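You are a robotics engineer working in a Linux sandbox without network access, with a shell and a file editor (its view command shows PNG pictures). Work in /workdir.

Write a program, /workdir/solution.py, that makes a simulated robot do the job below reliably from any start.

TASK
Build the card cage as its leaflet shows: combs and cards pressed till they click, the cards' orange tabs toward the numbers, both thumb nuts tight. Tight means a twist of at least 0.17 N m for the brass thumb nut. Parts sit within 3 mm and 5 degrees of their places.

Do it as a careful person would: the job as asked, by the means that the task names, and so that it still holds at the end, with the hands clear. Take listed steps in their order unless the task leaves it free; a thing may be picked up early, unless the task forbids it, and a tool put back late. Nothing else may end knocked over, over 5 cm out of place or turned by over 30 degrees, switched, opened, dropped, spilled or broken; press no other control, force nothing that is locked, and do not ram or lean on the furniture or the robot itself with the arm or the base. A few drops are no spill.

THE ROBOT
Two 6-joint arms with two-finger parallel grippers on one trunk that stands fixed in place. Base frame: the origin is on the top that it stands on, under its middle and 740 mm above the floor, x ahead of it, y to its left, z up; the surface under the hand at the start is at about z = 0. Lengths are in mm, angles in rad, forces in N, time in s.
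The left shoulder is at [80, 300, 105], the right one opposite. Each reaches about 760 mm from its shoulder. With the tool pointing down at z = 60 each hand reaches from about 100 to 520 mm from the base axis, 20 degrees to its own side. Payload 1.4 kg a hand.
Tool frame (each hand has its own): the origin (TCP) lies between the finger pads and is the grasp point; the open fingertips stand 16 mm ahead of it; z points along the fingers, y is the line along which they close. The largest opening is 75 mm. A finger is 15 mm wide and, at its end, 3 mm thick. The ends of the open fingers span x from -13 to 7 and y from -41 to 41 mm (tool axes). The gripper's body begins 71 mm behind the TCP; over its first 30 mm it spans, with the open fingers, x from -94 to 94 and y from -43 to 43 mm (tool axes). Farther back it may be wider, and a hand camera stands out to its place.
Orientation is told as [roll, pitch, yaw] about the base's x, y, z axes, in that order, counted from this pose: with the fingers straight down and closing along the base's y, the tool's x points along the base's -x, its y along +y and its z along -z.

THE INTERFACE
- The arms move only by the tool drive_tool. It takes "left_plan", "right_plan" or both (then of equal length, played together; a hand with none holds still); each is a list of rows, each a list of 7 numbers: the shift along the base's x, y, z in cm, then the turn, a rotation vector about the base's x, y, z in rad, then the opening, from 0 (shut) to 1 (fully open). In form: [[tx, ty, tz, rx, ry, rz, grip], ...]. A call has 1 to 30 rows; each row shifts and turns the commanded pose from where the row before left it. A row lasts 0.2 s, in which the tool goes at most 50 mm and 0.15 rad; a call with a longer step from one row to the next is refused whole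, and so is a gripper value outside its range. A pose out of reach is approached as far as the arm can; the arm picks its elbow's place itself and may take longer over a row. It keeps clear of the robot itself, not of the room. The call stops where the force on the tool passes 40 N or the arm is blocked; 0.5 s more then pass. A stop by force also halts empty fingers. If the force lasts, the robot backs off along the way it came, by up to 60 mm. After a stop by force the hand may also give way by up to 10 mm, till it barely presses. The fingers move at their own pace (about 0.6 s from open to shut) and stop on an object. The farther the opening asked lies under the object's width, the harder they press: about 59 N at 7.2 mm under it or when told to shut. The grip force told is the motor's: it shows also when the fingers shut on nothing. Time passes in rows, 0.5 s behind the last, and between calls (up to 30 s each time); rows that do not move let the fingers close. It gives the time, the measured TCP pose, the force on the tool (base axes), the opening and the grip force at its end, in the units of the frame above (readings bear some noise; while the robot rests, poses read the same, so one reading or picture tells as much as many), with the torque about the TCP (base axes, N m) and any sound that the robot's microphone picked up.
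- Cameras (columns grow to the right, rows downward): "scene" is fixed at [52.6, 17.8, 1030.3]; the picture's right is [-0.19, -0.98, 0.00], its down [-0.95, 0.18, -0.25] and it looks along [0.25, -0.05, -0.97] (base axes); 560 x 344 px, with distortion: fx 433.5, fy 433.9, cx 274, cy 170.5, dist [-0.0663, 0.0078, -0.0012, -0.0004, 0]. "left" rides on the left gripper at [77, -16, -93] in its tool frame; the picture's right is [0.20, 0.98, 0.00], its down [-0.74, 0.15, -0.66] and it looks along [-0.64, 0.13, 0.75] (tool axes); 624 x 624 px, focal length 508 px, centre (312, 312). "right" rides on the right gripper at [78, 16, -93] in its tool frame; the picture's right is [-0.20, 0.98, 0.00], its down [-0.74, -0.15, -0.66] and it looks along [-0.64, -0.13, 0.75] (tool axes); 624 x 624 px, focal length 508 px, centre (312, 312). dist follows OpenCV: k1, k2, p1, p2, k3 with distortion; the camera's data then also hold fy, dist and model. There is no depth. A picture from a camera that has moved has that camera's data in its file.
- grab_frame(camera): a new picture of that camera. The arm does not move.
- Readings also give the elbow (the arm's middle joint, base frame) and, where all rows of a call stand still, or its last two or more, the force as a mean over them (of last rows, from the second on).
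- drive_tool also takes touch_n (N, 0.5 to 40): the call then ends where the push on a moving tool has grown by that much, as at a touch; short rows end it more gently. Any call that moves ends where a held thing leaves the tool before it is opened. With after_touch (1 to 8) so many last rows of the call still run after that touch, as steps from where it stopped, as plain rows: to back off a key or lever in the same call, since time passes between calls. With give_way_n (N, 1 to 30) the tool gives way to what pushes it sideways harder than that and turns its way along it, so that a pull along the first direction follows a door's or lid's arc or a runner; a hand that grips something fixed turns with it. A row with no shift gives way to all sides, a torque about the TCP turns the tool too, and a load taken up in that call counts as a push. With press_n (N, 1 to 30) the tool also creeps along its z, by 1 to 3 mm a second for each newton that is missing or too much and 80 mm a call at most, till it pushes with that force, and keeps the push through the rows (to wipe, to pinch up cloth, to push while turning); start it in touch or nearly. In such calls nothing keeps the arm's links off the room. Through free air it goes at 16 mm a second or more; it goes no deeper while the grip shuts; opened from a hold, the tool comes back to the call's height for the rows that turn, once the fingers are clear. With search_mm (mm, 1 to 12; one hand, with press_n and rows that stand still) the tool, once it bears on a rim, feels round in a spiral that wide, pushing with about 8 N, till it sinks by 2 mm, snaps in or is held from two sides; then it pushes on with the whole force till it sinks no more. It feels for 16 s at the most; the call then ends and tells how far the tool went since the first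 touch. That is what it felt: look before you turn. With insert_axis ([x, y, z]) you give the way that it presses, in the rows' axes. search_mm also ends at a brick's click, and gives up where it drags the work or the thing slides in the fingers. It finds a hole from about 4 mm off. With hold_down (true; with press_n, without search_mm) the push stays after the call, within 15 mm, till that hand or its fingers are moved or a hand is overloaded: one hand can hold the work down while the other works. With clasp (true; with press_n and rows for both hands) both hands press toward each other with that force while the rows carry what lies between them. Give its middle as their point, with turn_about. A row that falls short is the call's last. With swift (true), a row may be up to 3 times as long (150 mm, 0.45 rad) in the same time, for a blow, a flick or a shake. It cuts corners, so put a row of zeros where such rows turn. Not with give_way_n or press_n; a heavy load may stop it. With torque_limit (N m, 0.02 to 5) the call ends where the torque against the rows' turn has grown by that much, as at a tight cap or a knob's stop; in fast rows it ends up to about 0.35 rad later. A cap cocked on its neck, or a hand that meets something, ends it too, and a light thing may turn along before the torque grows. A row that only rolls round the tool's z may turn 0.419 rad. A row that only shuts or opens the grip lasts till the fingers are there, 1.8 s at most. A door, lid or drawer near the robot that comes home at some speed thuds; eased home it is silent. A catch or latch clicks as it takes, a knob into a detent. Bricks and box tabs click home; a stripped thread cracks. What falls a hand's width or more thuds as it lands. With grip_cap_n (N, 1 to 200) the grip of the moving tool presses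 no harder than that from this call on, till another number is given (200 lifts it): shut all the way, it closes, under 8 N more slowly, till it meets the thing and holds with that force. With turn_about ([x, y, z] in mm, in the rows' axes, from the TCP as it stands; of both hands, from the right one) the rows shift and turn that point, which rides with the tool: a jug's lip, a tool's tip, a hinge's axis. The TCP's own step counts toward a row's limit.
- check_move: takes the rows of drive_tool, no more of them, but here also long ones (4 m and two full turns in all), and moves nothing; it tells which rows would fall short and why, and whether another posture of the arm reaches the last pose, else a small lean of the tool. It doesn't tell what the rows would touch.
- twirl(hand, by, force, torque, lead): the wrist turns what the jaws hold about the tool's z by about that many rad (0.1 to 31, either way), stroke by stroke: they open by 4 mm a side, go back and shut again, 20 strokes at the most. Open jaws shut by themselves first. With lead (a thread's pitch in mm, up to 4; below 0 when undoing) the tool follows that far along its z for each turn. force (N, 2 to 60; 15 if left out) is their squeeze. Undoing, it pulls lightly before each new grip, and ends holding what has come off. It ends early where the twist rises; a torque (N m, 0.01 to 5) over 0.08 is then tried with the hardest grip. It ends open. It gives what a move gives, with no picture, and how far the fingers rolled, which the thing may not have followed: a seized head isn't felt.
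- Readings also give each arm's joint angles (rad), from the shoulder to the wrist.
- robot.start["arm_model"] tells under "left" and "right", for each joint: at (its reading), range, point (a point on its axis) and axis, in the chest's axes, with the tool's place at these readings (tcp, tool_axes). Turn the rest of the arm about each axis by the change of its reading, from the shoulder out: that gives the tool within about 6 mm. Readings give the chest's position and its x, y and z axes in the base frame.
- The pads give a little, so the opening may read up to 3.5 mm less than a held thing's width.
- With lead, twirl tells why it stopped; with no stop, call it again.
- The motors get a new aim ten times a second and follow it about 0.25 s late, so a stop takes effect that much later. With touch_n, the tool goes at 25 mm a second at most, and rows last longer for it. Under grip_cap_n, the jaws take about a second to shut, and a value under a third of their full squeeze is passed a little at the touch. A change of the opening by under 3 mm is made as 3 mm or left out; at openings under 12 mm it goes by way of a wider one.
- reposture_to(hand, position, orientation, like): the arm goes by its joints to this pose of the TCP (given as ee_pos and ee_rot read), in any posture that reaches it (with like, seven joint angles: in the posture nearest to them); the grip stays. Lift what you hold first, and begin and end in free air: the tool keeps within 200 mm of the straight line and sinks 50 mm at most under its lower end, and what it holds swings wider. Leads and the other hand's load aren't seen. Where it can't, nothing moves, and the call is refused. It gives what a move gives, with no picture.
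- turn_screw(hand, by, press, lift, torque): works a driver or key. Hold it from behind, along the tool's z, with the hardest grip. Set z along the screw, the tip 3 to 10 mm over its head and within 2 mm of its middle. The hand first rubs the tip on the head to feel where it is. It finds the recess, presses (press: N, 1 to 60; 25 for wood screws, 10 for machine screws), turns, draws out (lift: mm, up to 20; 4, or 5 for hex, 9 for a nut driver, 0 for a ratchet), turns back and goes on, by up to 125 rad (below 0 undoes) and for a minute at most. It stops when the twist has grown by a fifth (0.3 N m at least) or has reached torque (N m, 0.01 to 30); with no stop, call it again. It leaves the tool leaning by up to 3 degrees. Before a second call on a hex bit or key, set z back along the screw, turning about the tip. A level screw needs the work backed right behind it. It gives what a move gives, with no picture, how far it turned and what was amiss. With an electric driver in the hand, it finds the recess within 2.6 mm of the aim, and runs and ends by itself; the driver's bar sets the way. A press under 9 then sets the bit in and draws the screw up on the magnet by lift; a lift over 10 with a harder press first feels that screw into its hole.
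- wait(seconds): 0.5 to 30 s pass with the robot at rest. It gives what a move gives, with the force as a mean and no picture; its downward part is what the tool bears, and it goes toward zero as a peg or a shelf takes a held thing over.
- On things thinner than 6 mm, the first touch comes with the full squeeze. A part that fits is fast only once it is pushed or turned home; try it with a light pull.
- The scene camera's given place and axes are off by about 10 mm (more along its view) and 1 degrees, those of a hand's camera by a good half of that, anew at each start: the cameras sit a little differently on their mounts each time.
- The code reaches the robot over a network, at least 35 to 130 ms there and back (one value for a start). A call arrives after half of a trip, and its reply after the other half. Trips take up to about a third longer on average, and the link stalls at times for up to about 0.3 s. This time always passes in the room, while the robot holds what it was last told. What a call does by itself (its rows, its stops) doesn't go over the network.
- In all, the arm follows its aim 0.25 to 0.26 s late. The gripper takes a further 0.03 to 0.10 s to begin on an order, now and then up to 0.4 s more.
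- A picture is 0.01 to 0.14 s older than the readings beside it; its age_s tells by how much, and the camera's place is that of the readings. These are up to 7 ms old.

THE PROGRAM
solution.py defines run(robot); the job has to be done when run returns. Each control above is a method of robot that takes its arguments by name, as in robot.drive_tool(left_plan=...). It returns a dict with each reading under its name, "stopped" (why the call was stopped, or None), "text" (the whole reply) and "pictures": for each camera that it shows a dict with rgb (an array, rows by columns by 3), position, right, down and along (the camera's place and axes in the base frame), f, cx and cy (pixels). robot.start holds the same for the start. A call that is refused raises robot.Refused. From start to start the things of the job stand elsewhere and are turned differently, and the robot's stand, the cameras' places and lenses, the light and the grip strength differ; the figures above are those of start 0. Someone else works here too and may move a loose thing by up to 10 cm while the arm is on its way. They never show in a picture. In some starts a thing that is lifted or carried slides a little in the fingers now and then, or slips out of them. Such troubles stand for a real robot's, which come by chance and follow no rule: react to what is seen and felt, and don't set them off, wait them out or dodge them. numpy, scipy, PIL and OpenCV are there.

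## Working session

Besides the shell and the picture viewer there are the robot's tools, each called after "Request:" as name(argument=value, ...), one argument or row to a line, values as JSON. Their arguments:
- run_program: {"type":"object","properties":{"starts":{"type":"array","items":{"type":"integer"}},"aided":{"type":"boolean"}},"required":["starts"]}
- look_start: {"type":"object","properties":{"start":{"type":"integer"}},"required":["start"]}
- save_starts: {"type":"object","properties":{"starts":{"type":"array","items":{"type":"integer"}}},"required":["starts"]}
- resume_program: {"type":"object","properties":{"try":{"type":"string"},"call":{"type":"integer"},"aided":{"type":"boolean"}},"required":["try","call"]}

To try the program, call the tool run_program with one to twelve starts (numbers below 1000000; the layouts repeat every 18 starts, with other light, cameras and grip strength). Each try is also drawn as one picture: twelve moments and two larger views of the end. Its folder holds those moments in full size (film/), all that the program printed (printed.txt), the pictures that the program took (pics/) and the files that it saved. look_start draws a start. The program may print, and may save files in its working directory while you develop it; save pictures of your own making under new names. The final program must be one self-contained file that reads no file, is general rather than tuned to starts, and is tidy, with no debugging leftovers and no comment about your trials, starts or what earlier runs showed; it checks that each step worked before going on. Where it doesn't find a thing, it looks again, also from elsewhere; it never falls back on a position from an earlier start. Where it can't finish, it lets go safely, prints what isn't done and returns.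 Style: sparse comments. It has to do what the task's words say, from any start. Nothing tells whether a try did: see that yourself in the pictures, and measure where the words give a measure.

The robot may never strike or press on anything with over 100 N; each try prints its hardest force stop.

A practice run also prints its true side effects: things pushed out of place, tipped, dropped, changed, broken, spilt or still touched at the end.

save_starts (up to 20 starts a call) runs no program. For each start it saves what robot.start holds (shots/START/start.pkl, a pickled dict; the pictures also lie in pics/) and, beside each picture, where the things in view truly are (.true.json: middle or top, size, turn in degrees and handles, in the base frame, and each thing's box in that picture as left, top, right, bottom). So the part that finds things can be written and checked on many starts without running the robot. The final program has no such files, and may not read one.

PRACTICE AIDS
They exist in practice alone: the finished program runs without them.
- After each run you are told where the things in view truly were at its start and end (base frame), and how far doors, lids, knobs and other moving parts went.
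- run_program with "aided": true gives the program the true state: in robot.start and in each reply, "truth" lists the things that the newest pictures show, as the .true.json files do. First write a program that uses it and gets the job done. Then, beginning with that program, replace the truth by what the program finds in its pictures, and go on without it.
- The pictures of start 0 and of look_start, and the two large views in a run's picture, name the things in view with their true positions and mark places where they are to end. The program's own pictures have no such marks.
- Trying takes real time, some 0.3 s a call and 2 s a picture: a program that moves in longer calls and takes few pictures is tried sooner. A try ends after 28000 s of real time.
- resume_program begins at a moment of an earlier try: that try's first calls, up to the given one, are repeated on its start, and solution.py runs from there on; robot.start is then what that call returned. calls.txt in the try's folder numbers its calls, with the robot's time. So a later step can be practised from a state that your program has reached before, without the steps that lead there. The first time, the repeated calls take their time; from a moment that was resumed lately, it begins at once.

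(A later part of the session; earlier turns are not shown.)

```bash
cd /workdir && cat lib/a_base.py lib/b_colours.py lib/c_shape.py lib/d_parts.py
```

```text
"""Builds the card cage: two combs, seven cards, two pillars, the bar and two thumb nuts."""
import itertools

import cv2
import numpy as np
from scipy.optimize import linear_sum_assignment
from scipy.spatial import ConvexHull
from scipy.spatial.transform import Rotation

PI = np.pi
UP = np.array([0., 0., 1.])
RNG = np.random.default_rng(1)


class Trouble(Exception):
    """A step did not work out."""


# ---------------------------------------------------------------- geometry

def Rx(a):
    c, s = np.cos(a), np.sin(a)
    return np.array([[1, 0, 0], [0, c, -s], [0, s, c]])


def Ry(a):
    c, s = np.cos(a), np.sin(a)
    return np.array([[c, 0, s], [0, 1, 0], [-s, 0, c]])


def Rz(a):
    c, s = np.cos(a), np.sin(a)
    return np.array([[c, -s, 0], [s, c, 0], [0, 0, 1]])


def T(R=np.eye(3), p=(0, 0, 0)):
    M = np.eye(4)
    M[:3, :3], M[:3, 3] = R, p
    return M


def inv(M):
    return T(M[:3, :3].T, -M[:3, :3].T @ M[:3, 3])


def at(M, X):
    return np.asarray(X, float) @ M[:3, :3].T + M[:3, 3]


def moved(M, d):
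    return T(M[:3, :3], M[:3, 3] + d)


def rotv(w):
    return Rotation.from_rotvec(w).as_matrix()


def nudge(M, d):
    """M shifted by d[:3] and turned about its own origin by d[3:]."""
    return T(rotv(d[3:]) @ M[:3, :3], M[:3, 3] + d[:3])


def gap(A, B):
    """The nudge that takes B to A."""
    return np.r_[A[:3, 3] - B[:3, 3], Rotation.from_matrix(A[:3, :3] @ B[:3, :3].T).as_rotvec()]


def norm(v):
    return np.linalg.norm(v, axis=-1)


def unit(v):
    return v / (norm(v)[..., None] + 1e-12)


def ramp(x, a, b):
    return np.clip((x - a) / (b - a), 0, 1)


def spread(mm, rad):
    return np.diag(np.r_[np.ones(3) * mm, np.ones(3) * rad] ** 2)


# ---------------------------------------------------------------- kinematics

SIGN = {'left': 1, 'right': -1}
DOWN = np.diag([-1., 1, -1])
FLANGE, TCP = Ry(PI / 2), np.array([166.3, 0, -44])
LOW = np.array([-2.5, -1.535, -1.535, -1.535, -1.535, -2.059])
HIGH = np.array([2.5, 2.059, 1.483, 1.535, 1.535, 2.059])


def chain(side, q):
    """The places of shoulder, elbow, forearm root and both wrist joints, and the tool's pose."""
    R = Rz(q[0])
    shoulder = np.array([60, 300 * SIGN[side], 105.]) + 20 * R[:, 0]
    R = R @ Ry(q[1])
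    elbow = shoulder + 264 * R[:, 2]
    R = R @ Ry(q[2])
    root = elbow + R @ [40, 0, 60]
    wrist = root + 205 * R[:, 0]
    R = R @ Ry(q[3])
    swivel = wrist + 74 * R[:, 0]
    R = R @ Rz(q[4]) @ Rx(q[5])
    return np.array([shoulder, elbow, root, wrist, swivel]), T(R @ FLANGE, swivel + R @ TCP)


def fk(side, q):
    return chain(side, q)[1]


def ik(side, M):
    """Joint angles for a tool pose; NaN where it is out of reach."""
    R = M[:3, :3] @ FLANGE.T
    w = M[:3, 3] - R @ TCP - [60, 300 * SIGN[side], 105.]
    q1 = np.arctan2(w[1], w[0])
    Q = Rz(-q1) @ R
    pitch = np.arctan2(-Q[2, 0], Q[0, 0])
    r, z = np.hypot(w[0], w[1]) - 20 - 74 * np.cos(pitch), w[2] + 74 * np.sin(pitch)
    upper, fore, d = 264., np.hypot(245, 60), np.hypot(r, z)
    if not 60 < d < upper + fore - 5:
        return np.full(6, np.nan)
    q2 = np.arctan2(r, z) - np.arccos((upper ** 2 + d ** 2 - fore ** 2) / (2 * upper * d))
    q3 = PI / 2 + np.arctan2(60, 245) - np.arccos((upper ** 2 + fore ** 2 - d ** 2) / (2 * upper * fore))
    return np.array([q1, q2, q3, pitch - q2 - q3, np.arcsin(np.clip(Q[1, 0], -1, 1)), np.arctan2(-Q[1, 2], Q[1, 1])])


def leeway(q):
    """How far joint angles stay from their limits."""
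    return -1. if np.isnan(q).any() else min(np.min(q - LOW), np.min(HIGH - q))

# ---------------------------------------------------------------- colours

# Per colour, with the table top as grey of brightness 1: hue and its tolerance in degrees,
# then the ramps (from, to) of saturation and of brightness that rise into it and fall out of it.
PALETTE = {
    'other': (0, 999, (-2, -1, 8, 9), (-2, -1, 8, 9)),
    'green': (145, 35, (.1, .22, 8, 9), (.05, .12, 8, 9)),
    'black': (0, 999, (-2, -1, .2, .35), (-2, -1, .55, .75)),
    'grey': (0, 999, (-2, -1, .1, .18), (.35, .55, 8, 9)),
    'cream': (42, 45, (.03, .06, .24, .32), (.35, .5, 8, 9)),
    'paper': (42, 60, (.0, .04, .2, .3), (.9, 1.2, 8, 9)),
    'white': (0, 999, (-2, -1, .15, .25), (.7, 1., 8, 9)),
    'brass': (42, 18, (.16, .3, 8, 9), (.15, .3, 8, 9)),
    'orange': (25, 14, (.4, .55, 8, 9), (.3, .45, 8, 9)),
    'red': (2, 16, (.35, .55, 8, 9), (.1, .2, 8, 9)),
    'yellow': (46, 14, (.45, .6, 8, 9), (.15, .3, 8, 9)),
    'blue': (222, 25, (.15, .3, 8, 9), (.1, .2, 8, 9)),
}
CODE = {name: k for k, name in enumerate(PALETTE)}
HIDDEN, NOTHING = -2, -1


def tone(rgb):
    """Hue, saturation and brightness."""
    r, g, b = rgb[..., 0], rgb[..., 1], rgb[..., 2]
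    value = (r + g + b) / 3
    x, y = r - (g + b) / 2, (g - b) * .866
    return np.degrees(np.arctan2(y, x)), np.hypot(x, y) / (value + .05) * 2 / 3, value


def likeness(code, tones):
    hue, tolerance, *ramps = list(PALETTE.values())[code]
    like = ramp(np.abs((tones[0] - hue + 180) % 360 - 180), tolerance * 1.2, tolerance * .7)
    for x, (a, b, c, d) in zip(tones[1:], ramps):
        like = like * ramp(x, a, b) * ramp(x, d, c)
    return like


# ---------------------------------------------------------------- shapes

def box(x, y, z):
    return np.array(list(itertools.product(x, y, z)), float)


def rod(x, y, r, z, n=24):
    turns = (np.arange(n) + .5) * 2 * PI / n
    return np.array([[x + r * np.cos(a), y + r * np.sin(a), h] for a in turns for h in z])


def hole(x, y, z, r, colour, n=10):
    """Outline points of a dark hole in a face that looks up (z above 0) or down."""
    turns = np.arange(n) * 2 * PI / n
    return [[x + r * c, y + r * s, z, -s, c, 0, 0, 0, 1 if z > 0 else -1, -c, -s, 0, CODE[colour], CODE['other']]
            for c, s in zip(np.cos(turns), np.sin(turns))]


class Shape:
    """Convex solids (corners, colour), points along their edges, and boxes that enclose them."""

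    def __init__(self, solids, marks=(), step=3., bulk=None):
        self.solids = solids
        self.corners = np.vstack([V for V, _ in solids])
        self.low, self.high = self.corners.min(0), self.corners.max(0)
        self.middle = (self.low + self.high) / 2
        self.bulk = [(T(p=(V.min(0) + V.max(0)) / 2), np.ptp(V, axis=0) / 2) for V in bulk or [self.corners]]
        self.parts, rows = [], list(marks)
        for V, colour in solids:
            hull, code = ConvexHull(V), CODE.get(colour, HIDDEN)
            self.parts.append((np.unique(hull.equations.round(5), axis=0), code, V.mean(0), norm(V - V.mean(0)).max()))
            for i, k in np.ndindex(hull.neighbors.shape if colour not in (None, 'grey') else (0, 0)):
                n1, n2 = hull.equations[[i, hull.neighbors[i, k]], :3]
                if hull.neighbors[i, k] > i and n1 @ n2 < .9995:
                    a, b = V[np.delete(hull.simplices[i], k)]
                    n = max(1, int(norm(b - a) / step))
                    rows += [[*(a + (b - a) * (m + .5) / n), *unit(b - a), *n1, *n2, code, NOTHING] for m in range(n)]
        rows = np.array(rows).reshape(-1, 14)
        self.P, self.tangent, self.n1, self.n2 = (rows[:, k:k + 3] for k in (0, 3, 6, 9))
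        self.inside, self.outside = rows[:, 12].astype(int), rows[:, 13].astype(int)
        grid = [np.linspace(a, b, int((b - a) / 7) + 2) for a, b in zip(self.low, self.high)]
        rim = box(*grid)
        rim = rim[((rim == self.low) | (rim == self.high)).sum(1) >= 2]
        self.balls = np.c_[rim, np.zeros(len(rim))]

    def cast(self, eye, D):
        """Distance along each ray to the first solid, and that solid's colour."""
        far, colour = np.full(len(D), np.inf), np.full(len(D), NOTHING)
        for E, code, centre, radius in self.parts:
            near = np.nonzero((centre - eye) @ (centre - eye) - (D @ (centre - eye)) ** 2 < radius ** 2)[0]
            if len(near):
                rate = D[near] @ E[:, :3].T
                t = -(E[:, :3] @ eye + E[:, 3]) / np.where(np.abs(rate) < 1e-9, 1e-9, rate)
                enter, leave = np.where(rate < 0, t, 0).max(1), np.where(rate >= 0, t, np.inf).min(1)
                hit = (enter < leave) & (enter < far[near])
                far[near[hit]], colour[near[hit]] = enter[hit], code
        return far, colour


# The cage's frame lies on its board, with slot 1 toward +y and the numbers toward -x.
# A part's frame lies at the middle of its underside and is turned as in the finished cage.
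BOARD, PITCH, PIN_X, PIN_Y, STUD_Y, STUD_TOP = 11.6, 28., 41., 101., 124., 86.
CARDS = ['red', 'black', 'green', 'green', 'blue', 'yellow', 'white']


def cage_shape():
    sockets = [box((-33.2, 25.3), (k * PITCH - 4.4, k * PITCH + 4.4), (0, 12)) for k in range(-3, 4)]
    pins = [rod(x, y, 1.6, (0, 11), 4) for x in (PIN_X, -PIN_X) for y in (PIN_Y, -PIN_Y)]
    studs = [rod(0, y, r, z, 8) for y in (STUD_Y, -STUD_Y) for r, z in ((2.2, (0, STUD_TOP)), (6, (-6, 0)))]
    board, spacer = (box((-51.8, 51.8), (-111.9, 111.9), z) for z in ((-1.06, 0), (-6, -1.06)))
    plate = box((-62, 62), (-138, 138), (-BOARD, -6))
    solids = [(board, 'green'), (plate, 'grey')] + [(V, 'black') for V in [spacer] + sockets]
    return Shape(solids + [(V, None) for V in pins + studs], step=4,
                 bulk=[plate, np.vstack([board, spacer]), np.vstack(sockets)] + pins + studs)


def comb_shape():
    solids = [box((-6, 6), (-106.1, 106.1), (0, 8.1))]
    slits = [-97.3] + [k * PITCH for k in range(-3, 4)] + [97.3]
    for a, b in zip(slits, slits[1:]):
        solids.append(np.vstack([box((-6, 6), (a + 1.2, b - 1.2), (8, 31.1)), box((-6, 6), (a + 3.8, b - 3.8), [35.2])]))
    holes = hole(0, PIN_Y, 8.1, 1.9, 'cream') + hole(0, -PIN_Y, 8.1, 1.9, 'cream')
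    return Shape([(V, 'cream') for V in solids], holes, 2.5)


def card_solids(colour):
    return [(box((-43.7, 43.7), (-.8, .8), (7.3, 63)), colour), (box((-30, 22), (-.8, .8), (0, 7.3)), 'other'),
            (box((-43.8, -34.2), (-2, 2), (55, 63.1)), 'orange'), (box((-30, 30), (-3.5, -.8), (14, 44)), None)]


def holder_solids():
    return [(box((-37.7, 37.7), (-8.7, 8.7), (-5, 7)), 'black'), (box((-37.7, -28), (-8.7, 8.7), (7, 20)), 'black'),
            (box((28, 37.7), (-8.7, 8.7), (7, 20)), 'black')]


def bar_shape():
    V = np.vstack([box((-10, 10), (-132, 132), (0, 8.2)), box((-8, 8), (-134.1, 134.1), (0, 8.2))])
    return Shape([(V, 'red')], hole(0, STUD_Y, 8.2, 2.7, 'red') + hole(0, -STUD_Y, 8.2, 2.7, 'red'))


def finger_solids():
    """The finger on the tool's +y side, its pad at y = 0."""
    levels = [box(x, y, [z]) for x, y, z in (((-6, 7.1), (-.3, 2.7), 16), ((-28.9, 7.1), (0, 7.5), -10.5),
                                             ((-51, 7.1), (2.3, 17.7), -35), ((-82, 7.1), (3, 30), -60))]
    return [(np.vstack(pair), None) for pair in zip(levels, levels[1:])]


def finger_outline(width):
    """The edges of both fingers that the hand's camera sees against the background."""
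    corners = np.array([[-50.95, 2.31, -35], [-6.05, -.29, 14.98], [7.11, -.29, 16], [7.11, 2.74, 16],
                        [7.05, 7.5, -10.54], [7.1, 17.66, -35]]) + [0, width / 2, 0]
    outward = np.array([[0, -1, 0], [0, -1, 0], [0, 0, 1], [0, 1, 0], [0, 1, 0]])
    marks = [[*(a + (b - a) * (k + 1) / (n + 1)) * flip, *unit(b - a) * flip, .64, 0, -.75, *out * flip, CODE['black'], 0]
             for flip in ([1, 1, 1], [1, -1, 1])
             for a, b, out, n in zip(corners, corners[1:], outward, (40, 5, 2, 12, 24)) for k in range(n)]
    return Shape([(box((-1, 1), (-1, 1), (-1, 1)), None)], marks)


CAGE, COMB, BAR = cage_shape(), comb_shape(), bar_shape()
CARD = {colour: Shape(card_solids(colour), step=2) for colour in CARDS}
HOLDER = Shape(holder_solids())
PILLAR = Shape([(rod(0, 0, 7.45, (0, 68.3)), 'brass')], hole(0, 0, 68.3, 2.5, 'brass'), 2)
PEG = Shape([(rod(0, 0, 12.9, (-4, 0)), 'black'), (rod(0, 0, 2, (0, 30), 4), None)],
            bulk=[box((-12, 12), (-12, 12), (-4, 0)), box((-2, 2), (-2, 2), (0, 30))])
NUT = Shape([(rod(0, 0, 12.4, (0, 13), 36), 'brass')], hole(0, 0, 13, 2.45, 'brass'), 2)
LEAFLET = Shape([(np.array([[x, y, z] for y in (-210, 210) for x, z in ((-96, 0), (96, 0), (0, 265))]), 'paper')], step=8)
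LEAFLET.bulk = [(T(Ry(s * .348), [-s * 29, 0, 126]), np.array([20, 210, 141.])) for s in (1, -1)]
FINGER = Shape(finger_solids())
PALM = Shape([(box((-100, 8), (-80, 80), (-90, -60)), None)])
MIRROR = np.diag([1., -1, 1, 1])


def hand_covers(tool, width):
    apart = T(p=[0, width / 2, 0])
    return [(FINGER, tool @ apart), (FINGER, tool @ MIRROR @ apart), (PALM, tool)]


def finger_balls():
    balls = []
    for z in (14.5, 11, 7, 3, -2, -8, -15, -23, -33, -45, -59):
        r = np.interp(-z, (-16, 10.5, 35, 60), (1.5, 3.8, 8.9, 15))
        back = np.interp(-z, (-16, 35, 71), (-6, -51, -94))
        balls += [[x, r, z, r] for x in np.linspace(7.1 - r, back + r, int((7 - back) / (1.6 * r + 1.5)) + 1)]
    return np.array(balls)


FINGER_BALLS = finger_balls()
HAND_BALLS = np.array([[x, y, -82, 15] for x in (-80, -56, -32, -8) for y in (-36, -12, 12, 36)]
                      + [[-44, 0, z, 34] for z in (-110, -135, -160)] + [[-78, 0, -108, 20]]
                      + [[x, 0, -122 + x / 4, 13] for x in (-5, 15, 35, 55)] + [[84, 0, -101, 36]], float)


class Thing:
    """Something in the room; `seat` is the cage-frame pose that a part is to end in."""

    def __init__(self, name, shape, M, kind=None):
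        self.name, self.shape, self.M, self.kind = name, shape, M, kind
        self.seat, self.stand, self.done = None, None, False

    @property
    def centre(self):
        return at(self.M, self.shape.middle)
```

```bash
cd /workdir && cat lib/e_vision.py lib/g_arm.py
```

```text
# ---------------------------------------------------------------- pictures

def camera_pose(picture):
    axes = np.array([picture['right'], picture['down'], picture['along']]).T
    return T(Rotation.from_matrix(axes).as_matrix(), picture['position'])


class View:
    """A picture with its camera's pose; `covers` are the (shape, pose) pairs of the robot that hide part of it."""

    def __init__(self, picture, C, white, covers=()):
        self.C, self.covers = C, list(covers)
        self.f = np.array([picture['f'], picture.get('fy', picture['f'])])
        self.c = np.array([picture['cx'], picture['cy']]) - .5
        self.dist = np.array(picture.get('dist', [0] * 5), float)
        self.rgb = cv2.GaussianBlur(picture['rgb'].astype(np.float32), (0, 0), .7) / np.float32(white)
        self.size = np.array(self.rgb.shape[1::-1])

    @property
    def eye(self):
        return self.C[:3, 3]

    def project(self, X):
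        c = (X - self.eye) @ self.C[:3, :3]
        n = c[..., :2] / np.maximum(c[..., 2:], 1)
        if self.dist.any():
            k1, k2, p1, p2, k3 = self.dist
            x, y = n[..., 0], n[..., 1]
            r = np.minimum(x * x + y * y, 2)
            g = 1 + r * (k1 + r * (k2 + r * k3))
            n = np.stack([x * g + 2 * p1 * x * y + p2 * (r + 2 * x * x), y * g + 2 * p2 * x * y + p1 * (r + 2 * y * y)], -1)
        return n * self.f + self.c

    def rays(self, U):
        n = (np.asarray(U, float) - self.c) / self.f
        if self.dist.any():
            n = cv2.undistortPoints(n.reshape(-1, 1, 2), np.eye(3), self.dist).reshape(n.shape)
        return unit(np.concatenate([n, np.ones_like(n[..., :1])], -1)) @ self.C[:3, :3].T

    def ground(self, U, z=0.):
        D = self.rays(U)
        return self.eye + D * ((z - self.eye[2]) / np.minimum(D[..., 2], -1e-3))[..., None]

    def sample(self, U):
        U = U.astype(np.float32)
        return cv2.remap(self.rgb, U[..., 0], U[..., 1], cv2.INTER_LINEAR, borderMode=cv2.BORDER_REPLICATE)

    def within(self, U, rim=3):
        return ((U > rim) & (U < self.size - 1 - rim)).all(-1)


def cast(things, eye, D):
    far, colour = np.full(len(D), np.inf), np.full(len(D), NOTHING)
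    for shape, M in things:
        t, code = shape.cast(at(inv(M), eye), D @ M[:3, :3])
        hit = t < far
        far[hit], colour[hit] = t[hit], code[hit]
    return far, colour


def outline(view, shape, M, others):
    """The points of a shape's outline that a view should show, their normals, and the colours on both sides."""
    eye = at(inv(M), view.eye) - shape.P
    d1, d2, mark = (eye * shape.n1).sum(1), (eye * shape.n2).sum(1), shape.outside >= 0
    X = at(M, shape.P)
    U = view.project(X)
    i = np.nonzero(np.where(mark, d1 > .3 * norm(eye), d1 * d2 < 0) & view.within(U, 4))[0]
    X, U, mark = X[i], U[i], mark[i]
    if not len(i):
        return i, U, i, i
    N = unit(view.project(X + .3 * shape.tangent[i] @ M[:3, :3].T) - U)[:, ::-1] * [-1, 1]
    out = np.where(mark[:, None], shape.n2[i], shape.n1[i] + shape.n2[i]) @ M[:3, :3].T
    N *= np.where(((view.project(X + .1 * out) - U) * N).sum(1) < 0, -1, 1)[:, None]
    rays = view.rays(np.vstack([U + k * N for k in (0, -1.5, 1.5, 3)]))
    far, colour = (a.reshape(4, -1) for a in cast([(shape, M), *others, *view.covers], view.eye, rays))
    distance = norm(X - view.eye)
    outside = np.where(mark, shape.outside[i], colour[2])
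    ok = (far[0] > distance - .7) & (far[2:] > distance - 4).all(0) & (colour[:2] != HIDDEN).all(0)
    ok &= mark | (colour[1] == shape.inside[i]) & (outside != shape.inside[i])
    return i[ok], N[ok], shape.inside[i][ok], np.maximum(outside[ok], 0)


def edges(view, U, N, inside, outside, reach):
    """For each point, the offsets along its normal and how much each looks like the expected edge."""
    t = np.arange(-reach - 3, reach + 4)
    line = U[:, None] + t[:, None] * N[:, None]
    P = sum(view.sample(line + k * (N[:, ::-1] * [1, -1])[:, None]) for k in (-1.2, 0, 1.2)) / 3
    g = norm(P[:, :-2] - P[:, 2:])
    a, b, c = g[:, 1:-3], g[:, 2:-2], g[:, 3:-1]
    before, after = (P[:, :-6] + P[:, 1:-5]) / 2, (P[:, 6:] + P[:, 5:-1]) / 2
    q = np.zeros_like(b)
    for k, m in set(zip(inside, outside)):
        rows = (inside == k) & (outside == m)
        inner, outer = tone(before[rows]), tone(after[rows])
        q[rows] = likeness(k, inner) * likeness(m, outer) * (1 - .8 * likeness(k, outer) * (k != CODE['other']))
    q *= (b >= a) & (b > c) & view.within(line[:, 3:-3], 2)
    return t[3:-3] + np.clip(.5 * (a - c) / np.minimum(a - 2 * b + c, -1e-6), -.5, .5), q * b * b / (b * b + .05 ** 2)


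class Fit:
    """A shape's pose from its edges in some views, with M0 and cov as what was known before."""

    def __init__(self, shape, M0, cov, views, others=(), reach=(12, 6, 3), start=None):
        M, W0 = M0 if start is None else start, np.linalg.inv(cov)
        H, self.found, self.count, self.trace = W0, 0, 0, {}
        for R in reach:
            data = []
            for view in views:
                i, N, inside, outside = outline(view, shape, M, others)
                if len(i) > 2:
                    U = view.project(at(M, shape.P[i]))
                    data.append((view, shape.P[i], N, U, *edges(view, U, N, inside, outside, R)))
            for sigma in np.maximum(R * np.array([.7, .5, .35, .25, .17]), .7):
                H, g, self.found, self.count = W0.copy(), -W0 @ gap(M, M0), 0, 0
                for view, P, N, U, t, q in data:
                    X = at(M, P)
                    V = view.project(X)
                    r = t - ((V - U) * N).sum(1)[:, None]
                    w = q * np.exp(-.5 * (r / sigma) ** 2)
                    r, w = (w * r).sum(1) / (w.sum(1) + 1e-9), w.sum(1) / (w.sum(1) + .15)
                    G = np.stack([((view.project(X + .1 * e) - V) * N).sum(1) * 10 for e in np.eye(3)], 1)
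                    J = np.hstack([G, np.cross(X - M[:3, 3], G)])
                    weighted = J.T * w / (1.5 ** 2 + (sigma / 2) ** 2)
                    H += weighted @ J
                    g += weighted @ r
                    self.found += (w > .5).sum()
                    self.count += len(w)
                    self.trace[id(view)] = (V, N, r, w, P)  # dev
                M = nudge(M, np.linalg.solve(H, g))
        self.M, self.cov, self.share = M, np.linalg.inv(H), self.found / max(self.count, 1)


def shifts(shape, M, view, others, radius, most=1):
    """The picture shifts, within a radius, that best lay a shape's outline on edges."""
    i, N, inside, outside = outline(view, shape, M, others)
    if len(i) < 6:
        return [np.zeros(2)]
    q = edges(view, view.project(at(M, shape.P[i])), N, inside, outside, int(radius * 1.42) + 2)[1]
    q = cv2.GaussianBlur(cv2.dilate(q, np.ones((1, 3))), (0, 1), 2)
    S = np.array(list(itertools.product(range(-radius, radius + 1, 2), repeat=2)), float)
    score = q[np.arange(len(i)), np.rint(S @ N.T).astype(int) + q.shape[1] // 2].mean(1)
    best = []
    for _ in range(most):
        best.append(S[score.argmax()])
        score[norm(S - best[-1]) < 12] = 0
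    return best


def slid(M, shape, view, pixels):
    """M moved across a view by so many pixels."""
    depth = (at(M, shape.middle) - view.eye) @ view.C[:3, 2]
    return moved(M, view.C[:3, :2] @ (pixels / view.f) * depth)


# ---------------------------------------------------------------- arms

def box_distances(balls, boxes):
    """For each ball (x, y, z, radius), how far it stays from the nearest of some boxes (pose, half sizes)."""
    axes = np.stack([inv(M)[:3] for M, _ in boxes], 1).reshape(-1, 4).astype(np.float32)
    half = np.array([h for _, h in boxes], np.float32).T[..., None]
    points = np.c_[balls[:, :3], np.ones(len(balls))].astype(np.float32)
    out = np.abs(axes @ points.T).reshape(3, len(boxes), -1) - half
    return (np.sqrt((np.maximum(out, 0) ** 2).sum(0)) + np.minimum(out.max(0), 0)).min(0) - balls[:, 3]


def ball_distance(A, B):
    return (norm(A[:, None, :3] - B[:, :3]) - A[:, None, 3] - B[:, 3]).min()


def carried(M, balls):
    return np.c_[at(M, balls[:, :3]), balls[:, 3]]


def between(A, B, n):
    """n poses along the straight way from A to B, ending with B."""
    return [nudge(A, gap(B, A) * (k + 1) / n) for k in range(n)]


class Arm:
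    """One arm. Its true pose is its read pose, corrected by what its camera has shown."""

    def __init__(self, cell, side, errors):
        self.cell, self.side, self.errors = cell, side, errors
        self.held, self.G, self.grip = None, None, 1.
        self.read(cell.robot.start)
        self.told_mount = inv(self.reading) @ camera_pose(cell.robot.start['pictures'][side])
        self.mount = self.told_mount
        self.white = np.full(3, 120.)

    def read(self, reply):
        roll, pitch, yaw = reply[self.side + '_ee_rot']
        self.reading = T(Rz(yaw) @ Ry(pitch) @ Rx(roll) @ DOWN, reply[self.side + '_ee_pos'])
        self.q, self.width = ik(self.side, self.reading), reply[self.side + '_grip_width']
        if self.held:
            self.held.M = self.tool @ inv(self.G)

    def pose(self, q, state=None):
        x = (self.cell.state if state is None else state)[self.errors]
        return moved(fk(self.side, q + x[:6]), x[6:9])

    def camera(self, q, state=None):
        x = (self.cell.state if state is None else state)[self.errors]
        return self.pose(q, state) @ nudge(self.mount, x[9:])

    def solve(self, M):
        x = self.cell.state[self.errors]
        return ik(self.side, moved(M, -x[6:9])) - x[:6]

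    @property
    def tool(self):
        return self.pose(self.q)

    @property
    def other(self):
        return next(arm for arm in self.cell.arms if arm is not self)

    def balls(self, q, width):
        """Balls that enclose the upper arm, the rest of the links, and the hand."""
        x = self.cell.state[self.errors]
        (shoulder, elbow, root, wrist, swivel), tool = chain(self.side, q + x[:6])
        upper = np.c_[np.linspace(shoulder, elbow, 6) + x[6:9], np.full(6, 46)]
        fore = np.c_[np.vstack([np.linspace(root, wrist, 5), swivel]) + x[6:9], np.full(6, 46)]
        finger = FINGER_BALLS + [0, width / 2, 0, 0]
        return upper, fore, carried(moved(tool, x[6:9]), np.vstack([finger, finger * [1, -1, 1, 1], HAND_BALLS]))

    def clearance(self, qs, width=None, load=None, ignore=(), other=None):
        """How far each posture stays from the room and the robot; `load` is a held shape with its grasp."""
        width = self.width if width is None else width
        boxes = self.cell.boxes([self.held, *ignore])
        theirs = np.vstack(self.other.balls(*(other or (self.other.q, self.other.width))))
        result = []
        for q in qs:
            upper, fore, hand = self.balls(q, width)
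            if load:
                hand = np.vstack([hand, carried(self.pose(q) @ inv(load[1]), load[0].balls)])
            mine = np.vstack([upper[2:], fore, hand])
            near = theirs[norm(theirs[:, :3] - hand[0, :3]) < 330]
            result.append(min(box_distances(mine, boxes).min(), ball_distance(hand, upper), ball_distance(mine[:10], theirs),
                              ball_distance(hand, near) if len(near) else np.inf))
        return np.array(result)

    @property
    def load(self):
        return self.held and (self.held.shape, self.G)

    # ---- moving

    def call(self, control, **arguments):
        reply = getattr(self.cell.robot, control)(**arguments)
        for arm in self.cell.arms:
            arm.read(reply)
        return reply

    def play(self, qs, rest=0, **options):
        """Goes through postures, one a row, as steps from where the arm is read."""
        poses = [self.reading] + [fk(self.side, q) for q in qs]
        rows = [[*(d[:3] / 10), *d[3:], self.grip] for d in map(gap, poses[1:], poses)] + [[0] * 6 + [self.grip]] * rest
        for k in range(0, len(rows), 30):
            reply = self.call('drive_tool', **{self.side + '_plan': np.array(rows[k:k + 30], float).tolist()}, **options)
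            if reply['stopped']:
                break
        return reply

    def line(self, A, B, step=8.):
        """Postures along a straight line, or None where it leaves the arm's reach."""
        d = gap(B, A)
        qs = [self.solve(M) for M in between(A, B, int(max(norm(d[:3]) / step, norm(d[3:]) / .08)) + 1)]
        return qs if min(map(leeway, qs)) > .003 else None

    def glide(self, M, step=8., rest=0, **options):
        qs = self.line(self.tool, M, step)
        if qs is None:
            raise Trouble('out of reach')
        return self.play(qs, rest, **options)

    def settle(self, M, within=.7, points=((0, 0, 0),), tries=4):
        """Corrects the pose till some points that ride with the tool are close enough to their places."""
        for _ in range(tries):
            if norm((at(M, points) - at(self.tool, points)) * [1, 1, .5]).max() < within:
                break
            self.glide(M)

    def open(self, width):
        self.grip = float(np.clip(width / 75, 0, 1))
        return self.play([], rest=1)

    def sweep(self, a, b, step):
        """Postures from a to b, about `step` mm apart."""
        n = int(np.abs(b - a) @ [480, 450, 350, 260, 200, 170] * .7 / step) + 1
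        return list(np.linspace(a, b, n + 1)[1:])

    def route(self, goal, ignore=()):
        """Corner postures of a way to a goal that keeps well off everything between its ends."""
        ends = np.array([self.q, goal])
        margins = self.clearance(ends, load=self.load, ignore=ignore) - 1.5
        tips = np.array([self.pose(q)[:3, 3] for q in ends])

        def free(a, b, want):
            qs = self.sweep(a, b, 12)
            for some in (qs[2::5], qs):
                away = norm(np.array([self.pose(q)[:3, 3] for q in some]).reshape(-1, 1, 3) - tips)
                need = np.minimum(want, (margins + .25 * away).min(1))
                if (self.clearance(some, load=self.load, ignore=ignore) < need).any():
                    return False
            return True

        def raised(q, by):
            return np.clip(q + by * np.array([0, -1, .3, .5, 0, 0]), LOW + .05, HIGH - .05)

        for want in (30, 14):
            for by in (0, .15, .3, .55):
                way = [ends[0], raised(ends[0], by), raised(goal, by), goal] if by else list(ends)
                if all(free(a, b, want) for a, b in zip(way, way[1:])):
                    return way
            trees = [[[q]] for q in ends]
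            for k in range(300):
                tree, rest = trees[k % 2], trees[1 - k % 2]
                aim = np.clip(ends[RNG.integers(2)] + RNG.normal(0, .55, 6) + [0, -.25, 0, 0, 0, 0], LOW + .08, HIGH - .08)
                branch = min(tree, key=lambda way: norm(way[-1] - aim))
                aim = branch[-1] + (aim - branch[-1]) * min(1, RNG.uniform(.2, .9) / norm(aim - branch[-1]))
                if free(branch[-1], aim, want):
                    tree.append(branch + [aim])
                    nearest = min(rest, key=lambda way: norm(way[-1] - aim))
                    if free(aim, nearest[-1], want):
                        way = (tree[-1] + nearest[::-1])[::1 - k % 2 * 2]
                        for i in range(len(way) - 2, 0, -1):
                            if free(way[i - 1], way[i + 1], want):
                                del way[i]
                        return way
        raise Trouble('no free way')

    def move(self, goal, ignore=()):
        """Goes to a posture through free air."""
        way = self.route(goal, ignore)
        fine = [way[0]] + [q for a, b in zip(way, way[1:]) for q in self.sweep(a, b, 4)]
        poses = [fk(self.side, q) for q in fine]
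        steps = [max(norm(d[:3]) / 38, norm(d[3:]) / .125) for d in map(gap, poses[1:], poses)]
        length = np.r_[0, np.cumsum(steps)]
        t = np.linspace(0, 1, int(length[-1] + 2.5) + 1)
        pace = np.minimum(1, np.minimum(t, 1 - t)[1:] * (len(t) - 1) / 2.5 + .3)
        marks = np.cumsum(pace) / pace.sum() * length[-1]
        reply = self.play([np.array([np.interp(s, length, joint) for joint in np.array(fine).T]) for s in marks])
        if reply['stopped']:
            raise Trouble('stopped on the way: %s' % reply['stopped'])

    # ---- looking

    def look(self):
        picture = self.cell.robot.grab_frame(camera=self.side)['pictures'][self.side]
        self.reading = camera_pose(picture) @ inv(self.told_mount)
        self.q = ik(self.side, self.reading)
        if self.held:
            self.held.M = self.tool @ inv(self.G)
        view = View(picture, self.camera(self.q), self.white, hand_covers(self.tool, self.width))
        view.covers += hand_covers(self.other.tool, self.other.width)
        return view

    def find_mount(self, pictures):
        """Where the camera sits on the hand, from the outline of the open fingers."""
        shape, views = finger_outline(75), [View(picture, self.told_mount, self.white) for picture in pictures]
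        starts = [moved(slid(T(), shape, views[0], s), depth * self.told_mount[:3, 2])
                  for s in shifts(shape, T(), views[0], [], 56, 2) for depth in (0, -8, 8)]
        fits = [Fit(shape, T(), spread(6, .008), views[:1], reach=(20, 14, 9, 5), start=M) for M in starts]
        fit = Fit(shape, T(), spread(6, .008), views, reach=(5, 3), start=max(fits, key=lambda fit: fit.found).M)
        if fit.share > .55:
            self.mount = inv(fit.M) @ self.told_mount
        return fit.share > .55
```

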